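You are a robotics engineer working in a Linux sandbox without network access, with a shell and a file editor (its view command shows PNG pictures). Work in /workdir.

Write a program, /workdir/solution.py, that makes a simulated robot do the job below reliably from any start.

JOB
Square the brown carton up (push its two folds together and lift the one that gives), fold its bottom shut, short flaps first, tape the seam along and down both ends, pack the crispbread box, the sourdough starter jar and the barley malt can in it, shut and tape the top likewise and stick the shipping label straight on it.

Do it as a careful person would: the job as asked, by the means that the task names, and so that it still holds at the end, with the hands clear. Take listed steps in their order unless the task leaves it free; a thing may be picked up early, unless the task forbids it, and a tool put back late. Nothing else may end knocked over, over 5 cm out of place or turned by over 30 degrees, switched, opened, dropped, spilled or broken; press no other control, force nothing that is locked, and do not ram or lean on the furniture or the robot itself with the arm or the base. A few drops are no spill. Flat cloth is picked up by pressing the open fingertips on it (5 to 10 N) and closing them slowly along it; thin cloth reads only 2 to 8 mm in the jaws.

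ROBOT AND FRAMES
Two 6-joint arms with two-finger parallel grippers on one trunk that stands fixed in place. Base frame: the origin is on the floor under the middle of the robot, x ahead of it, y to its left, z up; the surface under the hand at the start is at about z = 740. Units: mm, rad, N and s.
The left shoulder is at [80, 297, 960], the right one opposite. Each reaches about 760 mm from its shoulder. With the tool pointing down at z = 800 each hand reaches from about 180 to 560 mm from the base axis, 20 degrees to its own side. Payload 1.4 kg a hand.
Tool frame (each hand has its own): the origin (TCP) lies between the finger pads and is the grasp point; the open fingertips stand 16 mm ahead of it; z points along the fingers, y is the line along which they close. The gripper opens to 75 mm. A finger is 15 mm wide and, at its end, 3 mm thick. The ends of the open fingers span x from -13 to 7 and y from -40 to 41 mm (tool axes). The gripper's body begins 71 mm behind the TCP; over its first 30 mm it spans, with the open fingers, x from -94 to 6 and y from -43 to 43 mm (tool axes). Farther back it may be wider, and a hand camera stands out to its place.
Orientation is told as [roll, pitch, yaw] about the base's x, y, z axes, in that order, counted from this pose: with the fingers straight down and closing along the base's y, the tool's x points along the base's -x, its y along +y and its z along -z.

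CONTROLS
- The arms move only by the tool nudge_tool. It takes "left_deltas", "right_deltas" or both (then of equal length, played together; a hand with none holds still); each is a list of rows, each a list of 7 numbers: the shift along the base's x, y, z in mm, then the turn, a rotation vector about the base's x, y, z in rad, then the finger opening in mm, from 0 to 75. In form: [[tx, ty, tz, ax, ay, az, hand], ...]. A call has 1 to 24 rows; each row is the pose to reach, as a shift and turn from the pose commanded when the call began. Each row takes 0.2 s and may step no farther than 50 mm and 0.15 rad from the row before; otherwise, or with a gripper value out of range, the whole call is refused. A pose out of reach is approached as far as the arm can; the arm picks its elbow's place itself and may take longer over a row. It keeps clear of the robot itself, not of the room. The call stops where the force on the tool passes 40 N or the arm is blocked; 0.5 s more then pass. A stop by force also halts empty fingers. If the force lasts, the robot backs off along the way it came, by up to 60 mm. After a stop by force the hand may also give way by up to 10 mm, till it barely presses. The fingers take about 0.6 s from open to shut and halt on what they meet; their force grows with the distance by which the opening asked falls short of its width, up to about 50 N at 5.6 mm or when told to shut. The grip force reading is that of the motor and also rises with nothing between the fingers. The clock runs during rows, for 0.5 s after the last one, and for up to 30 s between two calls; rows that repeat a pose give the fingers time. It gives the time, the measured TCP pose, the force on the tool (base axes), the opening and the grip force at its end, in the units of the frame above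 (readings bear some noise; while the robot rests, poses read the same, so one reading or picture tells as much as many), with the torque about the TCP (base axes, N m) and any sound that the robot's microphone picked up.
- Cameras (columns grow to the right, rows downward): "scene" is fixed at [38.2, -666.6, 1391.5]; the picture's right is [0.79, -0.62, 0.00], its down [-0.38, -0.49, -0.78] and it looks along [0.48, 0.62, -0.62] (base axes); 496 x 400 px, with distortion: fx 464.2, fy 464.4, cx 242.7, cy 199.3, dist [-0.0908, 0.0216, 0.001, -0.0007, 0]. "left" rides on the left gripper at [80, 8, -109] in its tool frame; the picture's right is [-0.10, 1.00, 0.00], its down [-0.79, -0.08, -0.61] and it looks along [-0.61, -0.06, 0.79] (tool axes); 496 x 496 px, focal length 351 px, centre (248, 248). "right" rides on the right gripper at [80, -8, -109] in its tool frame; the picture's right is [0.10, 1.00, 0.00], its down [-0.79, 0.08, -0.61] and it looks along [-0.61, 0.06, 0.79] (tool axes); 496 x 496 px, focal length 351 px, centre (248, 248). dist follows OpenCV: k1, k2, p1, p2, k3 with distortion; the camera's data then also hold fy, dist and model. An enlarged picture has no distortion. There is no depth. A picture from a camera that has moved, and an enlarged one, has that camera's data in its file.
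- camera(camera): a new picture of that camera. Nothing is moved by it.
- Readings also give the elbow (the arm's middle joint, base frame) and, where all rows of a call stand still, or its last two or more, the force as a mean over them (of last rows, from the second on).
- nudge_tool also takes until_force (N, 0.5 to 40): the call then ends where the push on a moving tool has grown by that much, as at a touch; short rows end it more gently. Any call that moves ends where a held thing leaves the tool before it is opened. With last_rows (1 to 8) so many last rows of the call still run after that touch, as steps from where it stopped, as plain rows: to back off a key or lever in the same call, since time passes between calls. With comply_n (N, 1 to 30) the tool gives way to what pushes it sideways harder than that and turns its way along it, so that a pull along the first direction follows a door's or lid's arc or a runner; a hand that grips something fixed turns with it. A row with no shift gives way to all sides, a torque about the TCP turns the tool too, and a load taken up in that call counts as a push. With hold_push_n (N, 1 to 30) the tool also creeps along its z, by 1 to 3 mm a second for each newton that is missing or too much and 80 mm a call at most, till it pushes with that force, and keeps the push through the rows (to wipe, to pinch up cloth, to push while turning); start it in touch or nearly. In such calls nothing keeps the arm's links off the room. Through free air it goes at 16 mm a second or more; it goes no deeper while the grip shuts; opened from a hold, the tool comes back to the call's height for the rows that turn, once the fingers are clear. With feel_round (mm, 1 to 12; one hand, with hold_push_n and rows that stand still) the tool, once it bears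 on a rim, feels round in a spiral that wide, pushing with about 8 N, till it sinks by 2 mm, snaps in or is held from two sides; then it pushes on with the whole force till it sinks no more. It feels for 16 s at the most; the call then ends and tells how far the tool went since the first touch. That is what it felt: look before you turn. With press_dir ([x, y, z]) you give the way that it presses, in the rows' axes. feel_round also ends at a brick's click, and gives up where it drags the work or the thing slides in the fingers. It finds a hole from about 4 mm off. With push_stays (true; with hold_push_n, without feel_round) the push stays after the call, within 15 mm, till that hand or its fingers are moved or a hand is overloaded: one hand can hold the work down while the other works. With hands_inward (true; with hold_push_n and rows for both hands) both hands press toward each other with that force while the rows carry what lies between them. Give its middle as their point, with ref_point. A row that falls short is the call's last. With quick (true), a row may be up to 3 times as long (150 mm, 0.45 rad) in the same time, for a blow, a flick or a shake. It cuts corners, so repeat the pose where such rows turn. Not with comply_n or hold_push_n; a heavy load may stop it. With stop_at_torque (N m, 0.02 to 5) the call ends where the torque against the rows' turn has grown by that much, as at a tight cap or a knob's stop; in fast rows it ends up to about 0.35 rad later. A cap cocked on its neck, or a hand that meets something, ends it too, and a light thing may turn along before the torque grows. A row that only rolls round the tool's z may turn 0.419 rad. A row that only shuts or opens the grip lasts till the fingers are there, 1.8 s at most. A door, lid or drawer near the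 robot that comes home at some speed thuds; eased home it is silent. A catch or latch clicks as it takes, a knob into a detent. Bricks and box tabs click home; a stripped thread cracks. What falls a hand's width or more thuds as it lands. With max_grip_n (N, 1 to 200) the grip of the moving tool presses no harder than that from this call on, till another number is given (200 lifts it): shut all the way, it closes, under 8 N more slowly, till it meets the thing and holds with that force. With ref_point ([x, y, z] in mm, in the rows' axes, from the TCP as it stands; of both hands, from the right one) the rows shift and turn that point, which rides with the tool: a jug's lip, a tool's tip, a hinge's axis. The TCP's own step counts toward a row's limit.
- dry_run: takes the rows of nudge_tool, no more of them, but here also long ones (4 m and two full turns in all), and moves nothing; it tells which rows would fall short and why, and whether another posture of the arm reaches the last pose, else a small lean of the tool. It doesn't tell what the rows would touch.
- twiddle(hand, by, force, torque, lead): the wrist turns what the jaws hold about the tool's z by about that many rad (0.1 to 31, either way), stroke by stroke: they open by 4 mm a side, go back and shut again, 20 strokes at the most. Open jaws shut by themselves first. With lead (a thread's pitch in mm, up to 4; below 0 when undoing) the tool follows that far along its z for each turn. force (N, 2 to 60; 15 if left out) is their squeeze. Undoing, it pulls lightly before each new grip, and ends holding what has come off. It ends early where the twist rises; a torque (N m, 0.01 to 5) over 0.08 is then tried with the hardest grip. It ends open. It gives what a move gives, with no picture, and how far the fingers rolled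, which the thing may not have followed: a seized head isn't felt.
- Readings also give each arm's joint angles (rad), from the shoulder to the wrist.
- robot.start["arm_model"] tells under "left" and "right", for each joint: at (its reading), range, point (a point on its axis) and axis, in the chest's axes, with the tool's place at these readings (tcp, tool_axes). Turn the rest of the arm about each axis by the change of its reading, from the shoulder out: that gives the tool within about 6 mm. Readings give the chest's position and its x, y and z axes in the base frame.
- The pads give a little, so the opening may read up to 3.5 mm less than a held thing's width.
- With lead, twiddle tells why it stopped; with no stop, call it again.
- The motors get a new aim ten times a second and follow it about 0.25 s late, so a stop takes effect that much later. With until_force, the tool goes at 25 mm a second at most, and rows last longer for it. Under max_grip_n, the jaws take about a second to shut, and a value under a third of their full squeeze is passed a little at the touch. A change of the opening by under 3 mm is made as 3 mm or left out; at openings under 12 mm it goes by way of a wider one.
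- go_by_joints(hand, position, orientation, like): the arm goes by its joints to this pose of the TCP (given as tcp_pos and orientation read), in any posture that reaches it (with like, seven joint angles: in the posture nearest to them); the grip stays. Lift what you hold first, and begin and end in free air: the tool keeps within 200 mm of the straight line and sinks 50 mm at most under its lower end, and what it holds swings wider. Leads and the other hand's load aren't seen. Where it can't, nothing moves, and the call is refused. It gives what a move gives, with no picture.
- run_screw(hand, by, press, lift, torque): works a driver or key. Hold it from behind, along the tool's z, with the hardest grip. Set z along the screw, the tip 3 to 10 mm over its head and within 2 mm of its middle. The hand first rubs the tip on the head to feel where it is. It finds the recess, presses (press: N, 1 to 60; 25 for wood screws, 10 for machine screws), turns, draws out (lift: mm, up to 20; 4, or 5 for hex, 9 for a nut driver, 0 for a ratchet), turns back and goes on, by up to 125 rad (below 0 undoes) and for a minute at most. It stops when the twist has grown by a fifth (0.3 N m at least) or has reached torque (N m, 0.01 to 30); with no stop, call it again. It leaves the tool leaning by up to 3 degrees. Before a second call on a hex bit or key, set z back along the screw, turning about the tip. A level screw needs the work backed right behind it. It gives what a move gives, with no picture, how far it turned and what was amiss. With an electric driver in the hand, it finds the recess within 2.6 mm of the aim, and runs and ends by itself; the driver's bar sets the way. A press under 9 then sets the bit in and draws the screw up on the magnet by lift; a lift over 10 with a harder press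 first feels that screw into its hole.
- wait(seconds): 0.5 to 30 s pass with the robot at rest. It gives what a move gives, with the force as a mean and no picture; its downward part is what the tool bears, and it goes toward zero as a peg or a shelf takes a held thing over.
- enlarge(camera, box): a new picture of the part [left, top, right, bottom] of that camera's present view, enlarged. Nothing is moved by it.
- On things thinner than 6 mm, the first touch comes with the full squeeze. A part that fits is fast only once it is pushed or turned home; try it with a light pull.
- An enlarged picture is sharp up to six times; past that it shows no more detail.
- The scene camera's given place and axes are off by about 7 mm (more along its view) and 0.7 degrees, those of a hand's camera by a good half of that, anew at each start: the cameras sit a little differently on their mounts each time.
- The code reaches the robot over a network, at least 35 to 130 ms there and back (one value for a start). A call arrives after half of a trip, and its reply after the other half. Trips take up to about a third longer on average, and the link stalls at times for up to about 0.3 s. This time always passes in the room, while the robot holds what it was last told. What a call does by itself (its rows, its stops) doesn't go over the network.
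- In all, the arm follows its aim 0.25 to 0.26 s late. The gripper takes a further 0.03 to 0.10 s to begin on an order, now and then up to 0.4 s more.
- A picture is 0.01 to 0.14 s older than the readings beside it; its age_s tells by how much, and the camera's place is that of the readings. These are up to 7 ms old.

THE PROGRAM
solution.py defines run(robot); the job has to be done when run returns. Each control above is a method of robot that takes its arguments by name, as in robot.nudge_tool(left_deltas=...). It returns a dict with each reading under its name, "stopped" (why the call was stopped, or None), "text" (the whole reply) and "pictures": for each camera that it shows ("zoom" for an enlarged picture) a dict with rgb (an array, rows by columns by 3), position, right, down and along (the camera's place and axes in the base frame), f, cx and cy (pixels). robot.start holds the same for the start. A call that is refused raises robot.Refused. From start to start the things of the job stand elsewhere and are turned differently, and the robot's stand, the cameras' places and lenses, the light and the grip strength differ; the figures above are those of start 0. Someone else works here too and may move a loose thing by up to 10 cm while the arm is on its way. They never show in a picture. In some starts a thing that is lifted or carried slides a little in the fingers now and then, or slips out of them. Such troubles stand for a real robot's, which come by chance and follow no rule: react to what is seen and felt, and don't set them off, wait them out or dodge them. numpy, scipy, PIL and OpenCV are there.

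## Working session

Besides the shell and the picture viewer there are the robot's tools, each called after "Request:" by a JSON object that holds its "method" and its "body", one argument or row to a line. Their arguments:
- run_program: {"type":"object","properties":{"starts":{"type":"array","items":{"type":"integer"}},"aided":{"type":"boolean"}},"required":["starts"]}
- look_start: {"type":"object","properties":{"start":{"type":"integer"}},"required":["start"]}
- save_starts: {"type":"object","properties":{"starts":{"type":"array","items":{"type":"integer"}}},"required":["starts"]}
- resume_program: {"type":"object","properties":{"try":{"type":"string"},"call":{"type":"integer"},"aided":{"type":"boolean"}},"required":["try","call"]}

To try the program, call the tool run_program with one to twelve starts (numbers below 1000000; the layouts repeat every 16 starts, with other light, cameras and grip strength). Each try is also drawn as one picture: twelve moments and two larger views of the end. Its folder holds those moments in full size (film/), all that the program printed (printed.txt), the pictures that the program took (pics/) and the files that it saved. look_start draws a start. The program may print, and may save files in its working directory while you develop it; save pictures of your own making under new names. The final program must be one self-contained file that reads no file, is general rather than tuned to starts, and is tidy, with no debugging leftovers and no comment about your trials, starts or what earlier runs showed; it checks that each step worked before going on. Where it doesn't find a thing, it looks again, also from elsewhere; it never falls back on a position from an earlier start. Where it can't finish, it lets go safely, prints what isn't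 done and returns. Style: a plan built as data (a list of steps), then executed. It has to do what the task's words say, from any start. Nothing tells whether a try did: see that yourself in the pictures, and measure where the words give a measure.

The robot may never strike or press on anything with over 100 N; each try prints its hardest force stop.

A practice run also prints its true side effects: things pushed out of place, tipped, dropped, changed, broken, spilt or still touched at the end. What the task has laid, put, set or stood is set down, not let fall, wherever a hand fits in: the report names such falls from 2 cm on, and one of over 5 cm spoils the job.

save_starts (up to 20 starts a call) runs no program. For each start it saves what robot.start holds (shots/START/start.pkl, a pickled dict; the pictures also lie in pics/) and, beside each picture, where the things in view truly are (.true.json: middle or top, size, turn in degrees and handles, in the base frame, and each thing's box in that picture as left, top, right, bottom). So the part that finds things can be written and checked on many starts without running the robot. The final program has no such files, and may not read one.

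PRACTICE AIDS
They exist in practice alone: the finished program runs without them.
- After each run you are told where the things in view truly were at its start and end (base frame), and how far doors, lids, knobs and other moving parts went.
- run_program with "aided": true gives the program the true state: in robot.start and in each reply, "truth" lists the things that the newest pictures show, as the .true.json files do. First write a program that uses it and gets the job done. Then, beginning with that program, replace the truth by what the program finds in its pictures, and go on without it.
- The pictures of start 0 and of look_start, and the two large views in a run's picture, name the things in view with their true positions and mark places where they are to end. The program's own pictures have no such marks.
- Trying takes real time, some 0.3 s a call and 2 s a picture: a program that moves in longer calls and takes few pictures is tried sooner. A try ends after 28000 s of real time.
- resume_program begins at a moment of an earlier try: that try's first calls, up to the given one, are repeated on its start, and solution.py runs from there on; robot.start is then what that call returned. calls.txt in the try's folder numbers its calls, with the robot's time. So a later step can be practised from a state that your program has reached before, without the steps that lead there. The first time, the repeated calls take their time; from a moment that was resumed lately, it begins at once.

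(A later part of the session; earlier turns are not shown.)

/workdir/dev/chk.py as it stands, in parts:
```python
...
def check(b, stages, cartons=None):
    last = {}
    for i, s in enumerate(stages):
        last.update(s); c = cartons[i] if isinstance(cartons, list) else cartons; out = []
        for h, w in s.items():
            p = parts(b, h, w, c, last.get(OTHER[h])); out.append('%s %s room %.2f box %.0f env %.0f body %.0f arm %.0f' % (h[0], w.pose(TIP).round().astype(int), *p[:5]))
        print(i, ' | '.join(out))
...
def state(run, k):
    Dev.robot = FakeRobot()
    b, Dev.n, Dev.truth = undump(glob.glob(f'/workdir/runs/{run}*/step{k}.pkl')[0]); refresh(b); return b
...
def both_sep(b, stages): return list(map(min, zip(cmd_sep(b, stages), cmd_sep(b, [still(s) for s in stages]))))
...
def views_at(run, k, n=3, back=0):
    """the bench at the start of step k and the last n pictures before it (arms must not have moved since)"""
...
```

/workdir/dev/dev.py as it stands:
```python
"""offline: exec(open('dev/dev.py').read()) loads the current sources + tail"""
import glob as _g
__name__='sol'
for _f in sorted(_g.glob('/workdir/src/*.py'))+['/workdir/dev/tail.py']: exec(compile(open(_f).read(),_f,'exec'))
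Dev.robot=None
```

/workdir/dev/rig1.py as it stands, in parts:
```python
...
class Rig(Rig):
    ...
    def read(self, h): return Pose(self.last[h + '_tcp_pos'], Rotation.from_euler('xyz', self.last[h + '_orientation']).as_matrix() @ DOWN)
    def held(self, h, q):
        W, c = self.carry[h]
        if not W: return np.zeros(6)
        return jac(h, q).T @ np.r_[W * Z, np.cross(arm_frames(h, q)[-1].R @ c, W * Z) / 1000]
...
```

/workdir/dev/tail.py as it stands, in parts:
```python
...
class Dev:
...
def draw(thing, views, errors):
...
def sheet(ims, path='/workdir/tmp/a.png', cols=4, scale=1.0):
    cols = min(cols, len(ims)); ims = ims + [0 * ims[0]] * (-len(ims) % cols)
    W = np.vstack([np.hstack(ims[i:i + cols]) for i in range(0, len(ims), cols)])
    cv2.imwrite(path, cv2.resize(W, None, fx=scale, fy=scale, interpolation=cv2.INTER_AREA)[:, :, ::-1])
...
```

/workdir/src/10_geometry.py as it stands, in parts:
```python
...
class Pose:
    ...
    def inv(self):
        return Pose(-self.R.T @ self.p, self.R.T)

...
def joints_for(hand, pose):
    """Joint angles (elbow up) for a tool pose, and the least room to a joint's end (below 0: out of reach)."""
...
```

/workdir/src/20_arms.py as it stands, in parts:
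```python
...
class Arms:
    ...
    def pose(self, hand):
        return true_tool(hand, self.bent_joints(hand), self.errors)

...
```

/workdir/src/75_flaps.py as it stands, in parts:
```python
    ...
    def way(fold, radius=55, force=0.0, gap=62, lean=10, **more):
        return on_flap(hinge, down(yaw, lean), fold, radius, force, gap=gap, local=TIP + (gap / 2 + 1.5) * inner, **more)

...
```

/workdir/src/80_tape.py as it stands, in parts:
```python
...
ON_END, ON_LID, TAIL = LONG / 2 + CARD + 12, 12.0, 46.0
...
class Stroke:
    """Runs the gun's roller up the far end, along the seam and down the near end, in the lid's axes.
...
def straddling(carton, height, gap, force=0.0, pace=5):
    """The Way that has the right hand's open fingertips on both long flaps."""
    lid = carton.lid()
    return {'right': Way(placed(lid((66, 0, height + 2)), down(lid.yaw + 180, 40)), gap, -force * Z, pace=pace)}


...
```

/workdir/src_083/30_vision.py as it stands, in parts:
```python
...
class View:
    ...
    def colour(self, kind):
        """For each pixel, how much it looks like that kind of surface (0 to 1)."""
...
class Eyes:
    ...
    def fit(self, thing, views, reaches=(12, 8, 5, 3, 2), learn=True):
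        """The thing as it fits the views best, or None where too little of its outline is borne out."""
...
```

View /workdir/tmp/a.png

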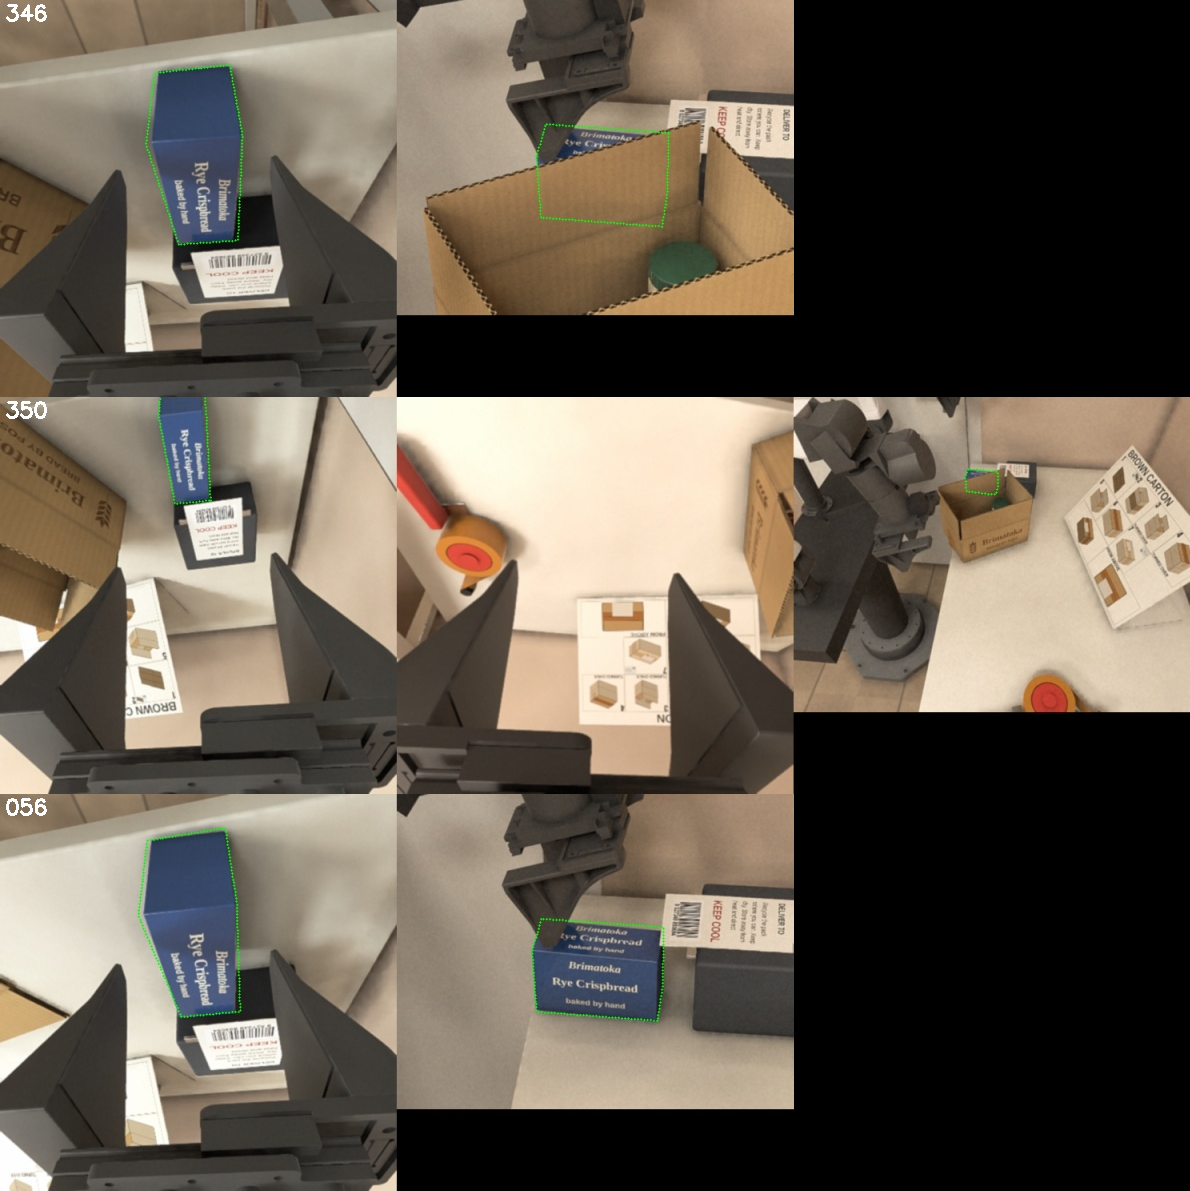

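```bash
cd /workdir; cat > tmp/t1.py <<'E'
exec(open('/workdir/dev/chk.py').read())
b,V=views_at('088_start6','2',2); th=b.things['crispbread box']; print(th.pose.p,th.pose.yaw,Dev.truth['crispbread box'])
ims=[]
for vs in (V,V[:1],V[1:]):
    r=b.eyes.fit(th,vs,learn=False); print(r and (r.pose.p,r.pose.yaw,r.match))
    if r: ims+=draw(r,V[:1],b.arms.errors)
ims.append(cv2.cvtColor((V[0].colour('blue')*255).astype(np.uint8),cv2.COLOR_GRAY2RGB))
sheet(ims)
print(b.eyes.whites['left'][-5:], V[0].brightness)
E
rm -f tmp/a.png; python3 tmp/t1.py
```

```text
[416.6 272.5 773. ] -1.9159399669858854 {'name': 'crispbread box', 'centre': [416.0, 271.0, 773.0], 'size': [110.0, 48.0, 66.0], 'yaw': -4.0, 'tilt': 0, 'foot_top_z': [740.0, 806.0]}
(array([416.9, 272. , 773. ]), -3.3831545608816325, np.float64(0.5848214285714286))
(array([417.2, 269.9, 773. ]), -4.080765523377901, np.float64(0.624))
(array([416.7, 273.3, 773. ]), -3.8646879023823355, np.float64(0.5408163265306123))
[array([205.1, 189.6, 171.3], dtype=float32), array([213. , 199. , 179.1], dtype=float32), array([221.3, 216.3, 199.1], dtype=float32), array([232.6, 227. , 210.5], dtype=float32), array([232.8, 227.1, 210.9], dtype=float32)] 227.0777
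```

View /workdir/tmp/a.png

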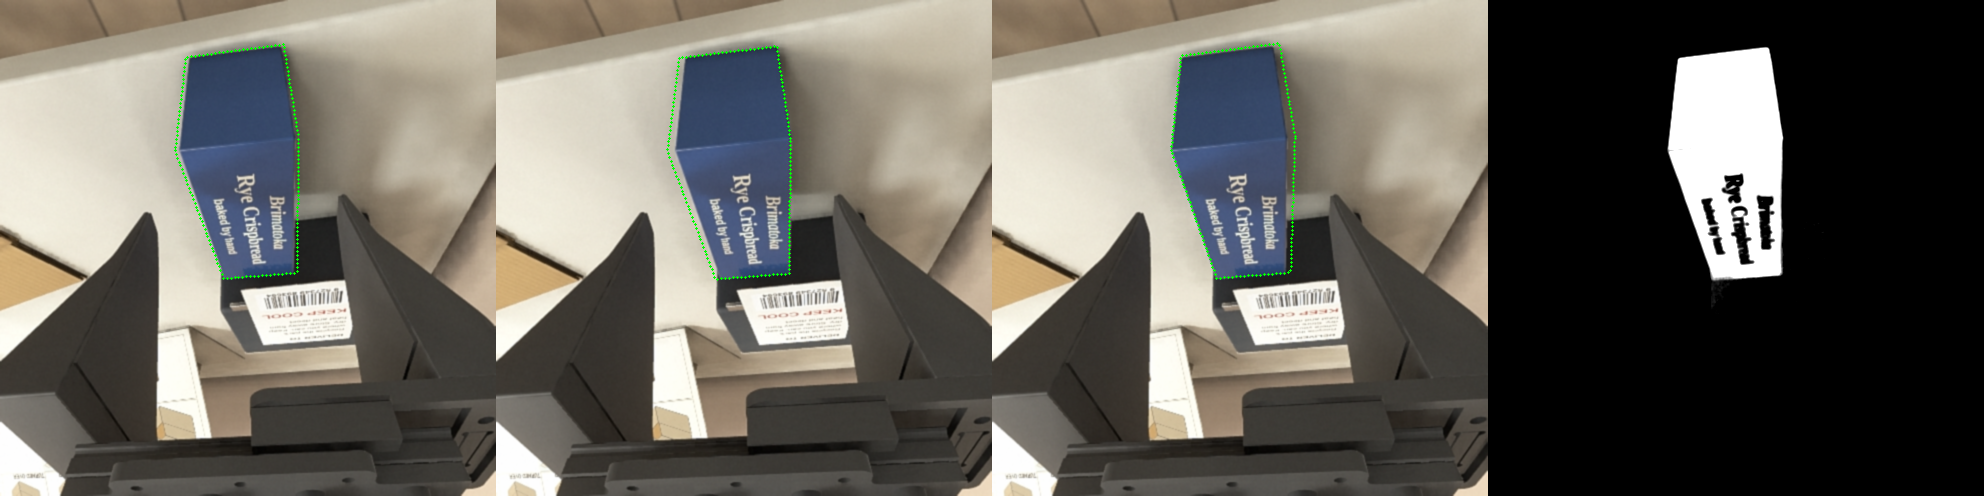

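```bash
cd /workdir; grep -H "see crispbread" runs/083_*/log.txt runs/085*/log.txt| sed 's/\[[^]]*\] yaw.*m=/ m=/' | cut -c1-100; grep -h -B2 -A1 "gap=4[0-9]\.[0-9]" runs/083_start[12]/log.txt | grep " l tip" | grep "gap=4[3-8]" | head; sed -n '/== step 17 after call 486/,/== recover after call 523/p' runs/088_start5/log.txt | cut -c1-150
```

```text
runs/083_start0/log.txt:[44] see crispbread box  m=0.76 moved 4
runs/083_start0/log.txt:[53] see crispbread box  m=0.99 moved 1
runs/083_start0/log.txt:[289] see crispbread box  m=0.89 moved 2
runs/083_start2/log.txt:[45] see crispbread box  m=0.75 moved 0
runs/083_start2/log.txt:[55] see crispbread box  m=0.89 moved 4
runs/083_start2/log.txt:[290] see crispbread box  m=0.88 moved 1
runs/085_start0/log.txt:[46] see crispbread box  m=0.74 moved 3
runs/085_start0/log.txt:[57] see crispbread box  m=0.99 moved 3
runs/085_start5/log.txt:[61] see crispbread box  m=0.83 moved 1
runs/085_start5/log.txt:[71] see crispbread box  m=0.55 moved 5
[48]  l tip=[321.4 147.1 770.2] e=[1.2 -2.6 -0.1] eR=[-0.4 -0.1 -0.6] F=[-3.8 2.9 1.7] gap=47.3
[49]  l tip=[321.7 146.8 793.5] e=[1.5 -2.9 1.2] eR=[-0.3 -0.2 -0.7] F=[0.6 -0.4 -4.9] gap=47.3
[51]  l tip=[328.9 339.8 770.2] e=[-3.2 -0.1 0.0] eR=[-0.1 0.6 0.5] F=[-1.4 -0.7 4.9] gap=47.3
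[292]  l tip=[294.4 337.3 774.3] e=[-0.9 0.9 -1.1] eR=[-0.2 0.4 0.6] F=[0.2 -1.1 3.4] gap=47.3
[293]  l tip=[296.1 337.7 807.2] e=[0.6 1.3 1.8] eR=[-0.1 -0.1 0.6] F=[0.0 0.4 -4.5] gap=47.3
[298]  l tip=[415.9 50.2 831.6] e=[-3.3 1.0 -0.7] eR=[0.3 0.8 0.3] F=[0.5 1.4 1.1] gap=47.3
[299]  l tip=[430.3 56.4 790.9] e=[-1.0 -0.1 8.6] eR=[0.3 0.0 0.1] F=[1.4 -1.9 10.6] gap=47.3
== step 17 after call 486 clock 879.4 real 1505 tape the top
[490] see carton [450.9 41.8 792.5] yaw 33.1 fold 87 flaps [[90, 90, 90, 90], [50, 92, 53, 92]] | err [-0.3 0.5 0.5] 0.1deg fold 87 bb=90 bt=53 fb=90 
   fits [np.float64(0.79), np.float64(0.79), np.float64(0.31)]
[492] in left tape gun [637.2 163.8 1034.2] yaw -114.4 | err [-0.8 -1.2 1.2] yaw -116.0 tilt 87 my tilt 87.0 grip at [-43.7 -18.3 4.7] change [-0.9 0.
[496]  r tip=[386.7 -1.8 842.2] e=[-8.6 -7.2 -4.1] eR=[-1.8 1.6 -0.1] F=[-2.3 -0.6 27.3] gap=50.9
  [498] >> heard: rip
[498]  l tip=[615.7 114.7 975.5] e=[6.7 -5.2 -2.8] eR=[-0.7 -0.9 -0.2] F=[12.1 2.8 -5.1] gap=21.8
  [499] >> heard: rip
[500]  l tip=[601.1 104.5 1040.2] e=[9.4 -4.1 -0.1] eR=[-0.6 -1.4 -0.5] F=[8.7 0.1 -3.8] gap=21.8
[502]  l tip=[544.3 86.5 1015.9] e=[40.7 35.2 -25.5] eR=[8.4 -7.1 7.4] F=[13.3 4.6 -5.3] gap=22.1
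[506]  r tip=[397.8 5.4 889.5] e=[2.0 -0.2 2.5] eR=[-0.0 -0.7 -0.7] F=[-0.8 -0.6 -1.3] gap=50.4
[507]  r tip=[398.0 5.9 891.1] e=[2.2 0.2 4.0] eR=[0.1 -0.7 -0.6] F=[0.6 0.4 -3.0] gap=0.0
  [509] >> heard: snap
[510]  l tip=[333.4 -46.8 975.0] e=[10.4 19.5 -47.7] eR=[7.4 4.6 2.5] F=[3.4 3.0 0.8] gap=21.8
[514]  r tip=[452.2 -38.5 774.0] e=[-33.1 -31.9 -70.2] eR=[-11.8 8.4 -2.1] F=[-0.9 -0.4 2.3] gap=0.0
[515]  l tip=[308.9 -72.0 980.9] e=[3.8 6.1 -37.6] eR=[5.1 3.5 -0.3] F=[1.3 1.1 1.0] gap=21.8
[516]  l tip=[289.3 -89.0 974.6] e=[19.1 12.0 -8.6] eR=[4.5 -2.6 2.8] F=[1.3 3.5 0.5] gap=21.8
[517]  l tip=[289.7 -88.9 978.1] e=[20.0 12.4 -6.8] eR=[4.3 -3.6 3.1] F=[1.7 3.4 -7.9] gap=21.8
[518]  l tip=[289.1 -89.1 981.4] e=[20.0 12.6 -5.2] eR=[4.2 -4.0 3.2] F=[1.4 3.0 -7.4] gap=21.8
[519]  l tip=[289.0 -89.6 982.7] e=[20.5 12.4 -5.4] eR=[4.6 -4.2 3.0] F=[2.7 3.6 -8.4] gap=21.8
[520]  l tip=[289.8 -88.7 983.9] e=[21.7 13.6 -5.7] eR=[4.6 -4.5 3.3] F=[0.1 2.6 -7.0] gap=21.8
[521]  l tip=[291.4 -88.5 985.2] e=[23.6 14.0 -5.8] eR=[4.7 -4.5 3.8] F=[2.0 2.3 -9.4] gap=21.8
[522]  l tip=[292.7 -88.1 986.7] e=[25.4 14.7 -5.7] eR=[4.8 -4.6 4.0] F=[0.9 2.6 -7.7] gap=21.8
[523]  l tip=[293.5 -86.7 988.1] e=[26.6 16.4 -5.6] eR=[5.0 -4.7 4.2] F=[2.9 3.3 -8.0] gap=21.8
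TROUBLE 17 Trouble('the roller does not come over the near edge') finish:2079 < tape:2114
[523]  true [293.6 -109.4 792.0] ex[67 75  0] ey[  0   0 100] yaw 48.2 fold 88 bbf=90 btf=54 fbf=90 ftf=56 lbf=92? ltf=94 rbf=90 rtf=89
Could not tape the top: the roller does not come over the near edge.
== recover after call 523
```

```bash
cd /workdir; rm -f tmp/a.png; dev/pics 088_start5 327 328 329 346 347 348 398 399 400 c=3 s=450
```

```text
none 327
none 328
none 346
none 398
```

View /workdir/tmp/a.png

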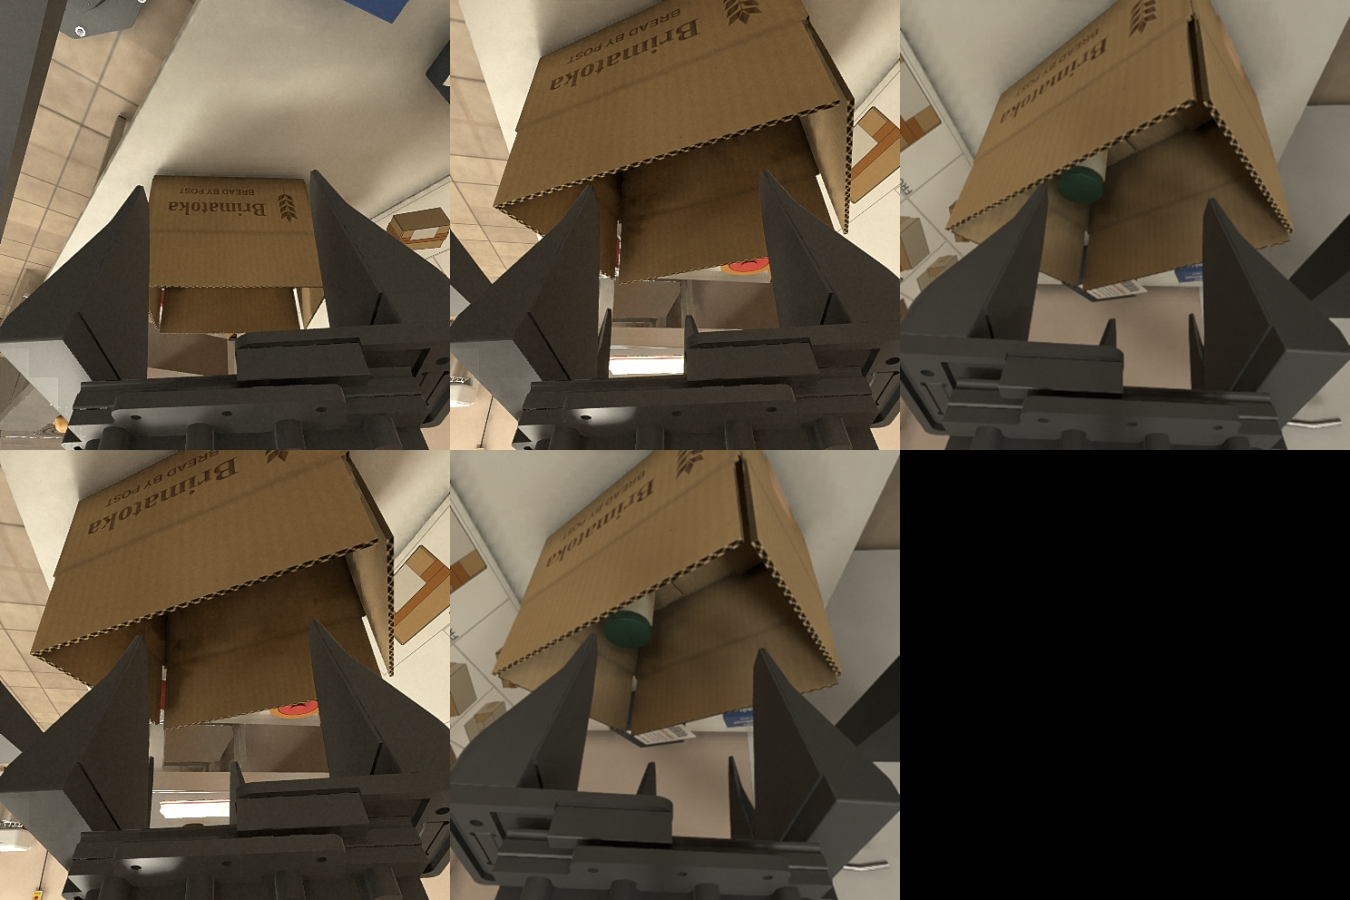

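```bash
cd /workdir; for r in 088_start5 088_start6; do sed -n '/== step 8 after/,/== step 9 after/p' runs/$r/log.txt | cut -c1-130 | grep -v "see\|fits"; done; for r in 083_start1 083_start2 083_start0 083_start3; do grep -B1 -A4 "heard: rip" runs/$r/log.txt | head -9 | cut -c1-130; done
```

```text
== step 8 after call 209 clock 367.1 real 601 tape the bottom
[215] in left tape gun [634.5 140.0 1101.5] yaw -140.0 | err [0.5 1.0 -0.5] yaw -143.0 tilt 89 my tilt 88.9 grip at [-49.5 -18.3 2
[219]  r tip=[384.5 -6.3 916.6] e=[-7.5 -5.4 -3.1] eR=[-1.6 1.5 0.3] F=[-1.3 -0.7 27.0] gap=50.4
  [221] >> heard: rip
[221]  l tip=[612.3 104.7 1059.7] e=[1.7 -0.3 2.4] eR=[0.1 -0.4 -0.0] F=[12.8 2.9 -2.7] gap=21.8
  [222] >> heard: rip
[223]  l tip=[591.4 92.8 1121.3] e=[-0.2 -1.2 2.1] eR=[0.2 -0.0 0.0] F=[8.9 -0.7 -0.7] gap=21.8
  [224] >> heard: rip
  [225] >> heard: rip, rip
[225]  l tip=[497.9 39.5 1123.1] e=[0.2 0.1 1.6] eR=[-0.4 -0.1 -0.1] F=[5.2 -0.4 5.2] gap=21.8
[229]  r tip=[395.1 0.3 963.2] e=[2.6 1.0 2.8] eR=[0.5 -1.0 -0.1] F=[0.0 0.3 -3.1] gap=50.2
[230]  r tip=[393.3 -1.1 962.6] e=[0.9 -0.4 2.4] eR=[-0.0 -0.7 -0.1] F=[-0.7 -0.9 -2.9] gap=0.0
  [232] >> heard: rip, rip, rip
  [233] >> heard: rip
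[233]  l tip=[306.5 -73.0 1107.0] e=[-3.5 -3.1 3.4] eR=[-1.0 0.6 -0.6] F=[1.2 0.3 4.4] gap=21.8
[237]  r tip=[474.5 -14.5 918.6] e=[-7.9 0.5 -1.5] eR=[0.7 2.3 0.2] F=[2.5 -2.3 21.8] gap=0.0
[238]  l tip=[289.5 -83.5 1101.2] e=[-2.4 -3.1 2.7] eR=[-0.9 0.3 -0.5] F=[0.5 0.1 2.3] gap=21.8
[240]  l tip=[255.5 -102.6 1062.9] e=[0.6 -0.6 1.5] eR=[-0.3 0.3 0.1] F=[1.1 1.1 -0.4] gap=21.8
  [241] >> heard: rip
[241]  l tip=[256.6 -101.9 1028.8] e=[1.1 -0.2 1.1] eR=[0.0 0.0 0.4] F=[-3.8 -1.3 -0.2] gap=21.8
  [242] >> heard: snap
[242]  l tip=[249.9 -107.3 1177.6] e=[0.8 -2.0 7.1] eR=[-1.8 -0.4 -0.2] F=[-2.1 2.9 -7.5] gap=21.8
[245]  r tip=[482.2 -10.1 964.6] e=[-0.6 4.7 4.1] eR=[1.6 0.2 0.1] F=[1.0 -0.2 -1.6] gap=0.0
== step 9 after call 246 clock 442.1 real 770 put the tape gun back after the bottom
== step 8 after call 215 clock 391.6 real 652 tape the bottom
[221] in left tape gun [640.8 128.3 1104.6] yaw -136.8 | err [3.8 -1.7 -1.4] yaw -135.0 tilt 88 my tilt 88.4 grip at [-49.0 -18.3 
[225]  r tip=[385.7 -8.4 915.5] e=[-7.5 -3.0 -4.2] eR=[-1.4 1.8 0.2] F=[-0.7 0.1 27.1] gap=50.7
  [227] >> heard: rip
[227]  l tip=[612.8 99.6 1062.2] e=[0.8 0.3 5.4] eR=[-0.3 -0.8 -0.0] F=[12.7 3.0 -2.3] gap=21.8
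  [228] >> heard: rip
[229]  l tip=[592.8 88.7 1122.4] e=[-0.2 0.0 3.7] eR=[-0.1 -0.4 -0.0] F=[9.5 0.0 0.0] gap=21.8
  [230] >> heard: rip
  [231] >> heard: rip, rip
[231]  l tip=[498.3 37.4 1128.4] e=[0.3 1.4 7.4] eR=[-0.2 -1.2 -0.4] F=[5.1 0.4 4.5] gap=21.8
[235]  r tip=[395.8 -3.3 961.3] e=[2.2 1.9 1.0] eR=[0.5 -0.7 -0.5] F=[-0.2 0.6 -3.3] gap=50.3
[236]  r tip=[393.7 -5.9 959.4] e=[0.1 -0.6 -0.8] eR=[-0.1 -0.1 -0.5] F=[-0.1 -0.1 -2.3] gap=0.0
  [238] >> heard: rip, rip, rip
[239]  l tip=[307.8 -69.9 1110.6] e=[-0.7 -0.7 7.3] eR=[-1.1 -0.5 -0.6] F=[2.9 -2.6 6.0] gap=21.8
[243]  r tip=[482.1 -19.8 918.1] e=[-1.5 1.5 -2.1] eR=[0.6 0.8 -0.0] F=[1.2 -0.5 19.8] gap=0.0
  [244] >> heard: rip
[244]  l tip=[290.6 -81.0 1104.8] e=[0.4 -1.7 6.7] eR=[-1.0 -0.5 -0.6] F=[0.9 0.7 5.0] gap=21.8
[246]  l tip=[261.7 -97.1 1088.2] e=[8.7 2.8 26.1] eR=[-2.3 -3.6 1.4] F=[0.0 1.1 2.4] gap=21.8
[247]  l tip=[260.9 -95.5 1090.3] e=[8.3 4.7 26.5] eR=[-2.5 -3.9 1.7] F=[1.1 0.5 -4.1] gap=21.8
[248]  l tip=[260.0 -95.3 1091.4] e=[7.9 5.1 26.0] eR=[-2.5 -4.2 1.8] F=[0.1 1.4 -3.4] gap=21.8
[249]  l tip=[253.8 -98.7 1082.3] e=[2.6 2.2 15.8] eR=[-2.5 -0.9 0.5] F=[0.2 0.6 -5.9] gap=21.8
  [250] >> heard: rip
[250]  l tip=[253.0 -102.4 1031.0] e=[-0.2 -2.5 3.5] eR=[-0.8 0.2 -0.2] F=[-3.9 -1.4 -0.8] gap=21.8
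  [251] >> heard: snap
[251]  l tip=[246.7 -104.3 1174.0] e=[-0.1 -1.0 4.1] eR=[-1.4 -0.3 -0.3] F=[-1.3 2.9 -8.4] gap=21.8
[254]  r tip=[483.6 -19.4 961.5] e=[-0.1 1.9 1.3] eR=[0.7 0.6 -0.2] F=[0.1 0.0 -2.1] gap=0.0
== step 9 after call 255 clock 467.6 real 817 put the tape gun back after the bottom
[179]  r tip=[392.6 -14.9 918.0] e=[-5.6 -7.2 -1.7] eR=[-2.1 1.1 0.0] F=[-1.1 -2.4 27.4] gap=50.7
  [181] >> heard: rip
[181]  l tip=[615.3 100.8 1063.5] e=[0.2 -1.1 4.1] eR=[-0.1 -0.6 -0.3] F=[13.5 2.0 -2.8] gap=21.8
  [182] >> heard: rip
[183]  l tip=[594.2 88.7 1123.3] e=[-0.7 -1.3 2.0] eR=[-0.1 0.3 -0.1] F=[9.1 0.0 -0.7] gap=21.8
  [185] >> heard: rip, rip, rip
[185]  l tip=[500.3 33.6 1123.7] e=[-0.9 -0.9 0.3] eR=[-0.0 0.2 -0.2] F=[4.6 0.3 4.0] gap=21.8
[189]  r tip=[402.0 -4.7 964.2] e=[3.3 2.5 3.7] eR=[0.7 -1.2 -0.2] F=[0.2 0.2 -3.7] gap=50.3
[190]  r tip=[398.9 -7.1 963.7] e=[0.4 0.2 3.5] eR=[-0.0 -0.3 -0.1] F=[-0.3 -0.2 -3.8] gap=0.0
[177]  r tip=[388.7 -6.2 919.2] e=[-6.4 -3.3 -0.5] eR=[-1.6 1.3 0.7] F=[-0.8 -1.0 29.8] gap=50.9
  [179] >> heard: rip
[179]  l tip=[609.7 108.6 1052.7] e=[0.5 -0.5 3.8] eR=[-0.3 -0.4 -0.1] F=[10.6 2.5 -4.2] gap=21.8
  [180] >> heard: rip
[181]  l tip=[588.6 96.5 1114.3] e=[-0.3 -0.5 3.4] eR=[-0.1 -0.2 -0.0] F=[9.4 -0.8 -1.1] gap=21.8
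  [182] >> heard: rip
  [183] >> heard: rip, rip
[183]  l tip=[496.3 42.2 1115.1] e=[-0.7 -0.0 2.2] eR=[-0.1 0.2 -0.4] F=[6.2 -1.0 4.6] gap=21.8
[187]  r tip=[396.8 1.5 963.1] e=[1.4 4.0 2.7] eR=[0.7 -0.8 0.4] F=[-0.2 0.7 -2.7] gap=50.1
```

```bash
cd /workdir; cat > tmp/t1.py <<'E'
exec(open('/workdir/dev/chk.py').read())
for run,k in (('088_start5','8'),('088_start5','17')):
    b=state(run,k); a=b.arms; s=Stroke(b); print(run,k,b.edge,Dev.truth.get('carton leaflet'), b.held['left'].pose.inv().p)
    st=[{'right':straddling(b.carton,0,50,22)['right'],'left':s.way(*x)} for x in ((-ON_END - 25, 50),(-ON_END - 14, -TAIL),(-ON_END, -TAIL, 5.5),(-ON_END, -10, 5.5), (-ON_END - 2, 8), (12 - ON_END, ON_LID + 9), (-101, ON_LID + 4),(-101, ON_LID, 0, 7), (-60, ON_LID, 0.8, 7), (-28, ON_LID, 0.8, 7))]
    check(b,st,None)
    for x in st: print(joints_for('left',x['left'].pose)[0].round(2).tolist())
    print(both_sep(b,st))
E
python3 tmp/t1.py; grep -l "heard: rip" runs/07[3-5]*/log.txt; grep -A14 "tape the top\|step 5[0-3]" runs/075_start4/log.txt | grep " l tip\|heard" | head -24 | cut -c1-130
```

```text
088_start5 8 255.0 None [-50.4 -18.3   0.4]
0 r [393   0 920] room 1.16 box 99 env 173 body 124 arm 195 | l [ 632  120 1154] room 0.41 box 99 env 77 body 169 arm 195
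1 r [393   0 920] room 1.16 box 99 env 173 body 124 arm 192 | l [ 622  115 1058] room 0.56 box 99 env 43 body 179 arm 192
2 r [393   0 920] room 1.16 box 99 env 173 body 124 arm 178 | l [ 610  108 1058] room 0.58 box 99 env 54 body 179 arm 178
3 r [393   0 920] room 1.16 box 99 env 173 body 124 arm 174 | l [ 610  108 1094] room 0.58 box 99 env 70 body 178 arm 174
4 r [393   0 920] room 1.16 box 99 env 173 body 124 arm 176 | l [ 612  109 1112] room 0.58 box 99 env 76 body 176 arm 176
5 r [393   0 920] room 1.16 box 99 env 173 body 124 arm 163 | l [ 600  102 1125] room 0.59 box 99 env 93 body 176 arm 163
6 r [393   0 920] room 1.16 box 99 env 173 body 124 arm 150 | l [ 589   95 1120] room 0.61 box 99 env 100 body 177 arm 150
7 r [393   0 920] room 1.16 box 99 env 173 body 124 arm 150 | l [ 589   95 1116] room 0.61 box 99 env 98 body 177 arm 150
8 r [393   0 920] room 1.16 box 99 env 173 body 124 arm 109 | l [ 537   65 1121] room 0.73 box 99 env 141 body 179 arm 109
9 r [393   0 920] room 1.16 box 99 env 173 body 124 arm 77 | l [ 495   41 1123] room 0.84 box 99 env 175 body 179 arm 77
[0.06, 0.67, 0.8, 0.42, 0.59, -0.16]
[0.07, 0.57, 1.36, -0.04, 0.6, -0.16]
[0.08, 0.52, 1.43, -0.07, 0.62, -0.15]
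[0.08, 0.51, 1.3, 0.06, 0.62, -0.15]
[0.08, 0.52, 1.22, 0.14, 0.61, -0.15]
[0.1, 0.47, 1.24, 0.16, 0.63, -0.14]
[0.12, 0.43, 1.33, 0.11, 0.65, -0.13]
[0.12, 0.43, 1.35, 0.1, 0.65, -0.13]
[0.22, 0.21, 1.62, -0.0, 0.76, -0.19]
[0.32, 0.07, 1.79, -0.05, 0.88, -0.23]
[215, 212, 154, 143, 201, 185, 174, 175, 135, 101]
088_start5 17 255.0 {'name': 'carton leaflet', 'centre': [762.0, 106.0, 873.0], 'size': [420.0, 193.0, 265.0], 'yaw': -93.0, 'tilt': 0, 'foot_top_z': [740.0, 1005.0]} [-45.3 -18.3   0.2]
0 r [396   6 847] room 1.02 box 99 env 115 body 95 arm 195 | l [ 628  139 1076] room 0.58 box 99 env 49 body 178 arm 195
1 r [396   6 847] room 1.02 box 99 env 115 body 95 arm 192 | l [618 133 980] room 0.59 box 99 env 15 body 180 arm 192
2 r [396   6 847] room 1.02 box 99 env 115 body 95 arm 178 | l [607 125 980] room 0.61 box 99 env 26 body 179 arm 178
3 r [396   6 847] room 1.02 box 99 env 115 body 95 arm 174 | l [ 607  125 1016] room 0.61 box 99 env 42 body 180 arm 174
4 r [396   6 847] room 1.02 box 99 env 115 body 95 arm 176 | l [ 608  126 1034] room 0.61 box 99 env 48 body 180 arm 176
5 r [396   6 847] room 1.02 box 99 env 115 body 95 arm 163 | l [ 597  118 1047] room 0.62 box 99 env 64 body 180 arm 163
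6 r [396   6 847] room 1.02 box 99 env 115 body 95 arm 150 | l [ 586  111 1042] room 0.64 box 99 env 71 body 180 arm 150
7 r [396   6 847] room 1.02 box 99 env 115 body 95 arm 150 | l [ 586  111 1038] room 0.64 box 99 env 70 body 180 arm 150
8 r [396   6 847] room 1.02 box 99 env 115 body 95 arm 109 | l [ 536   78 1042] room 0.76 box 99 env 108 body 180 arm 109
9 r [396   6 847] room 1.02 box 99 env 115 body 95 arm 77 | l [ 496   52 1044] room 0.88 box 99 env 109 body 180 arm 77
[0.03, 0.55, 1.31, 0.03, 0.61, -0.16]
[0.04, 0.6, 1.62, -0.34, 0.63, -0.15]
[0.06, 0.56, 1.69, -0.37, 0.64, -0.14]
[0.06, 0.51, 1.61, -0.25, 0.64, -0.14]
[0.06, 0.5, 1.56, -0.18, 0.64, -0.14]
[0.08, 0.44, 1.59, -0.16, 0.66, -0.13]
[0.09, 0.41, 1.66, -0.21, 0.67, -0.13]
[0.09, 0.42, 1.67, -0.22, 0.67, -0.13]
[0.2, 0.23, 1.92, -0.32, 0.8, -0.18]
[0.31, 0.1, 2.07, -0.37, 0.92, -0.23]
[207, 203, 161, 151, 192, 176, 166, 167, 127, 93]
runs/073_start4/log.txt
runs/074_start4/log.txt
runs/075_start4/log.txt
  [420] >> heard: rip
  [421] >> heard: rip
  [427] >> heard: rip
  [429] >> heard: rip
```

```bash
cd /workdir; rm -f tmp/a.png; dev/see 088_start5 490 492 540
```

```text
(no output)
```

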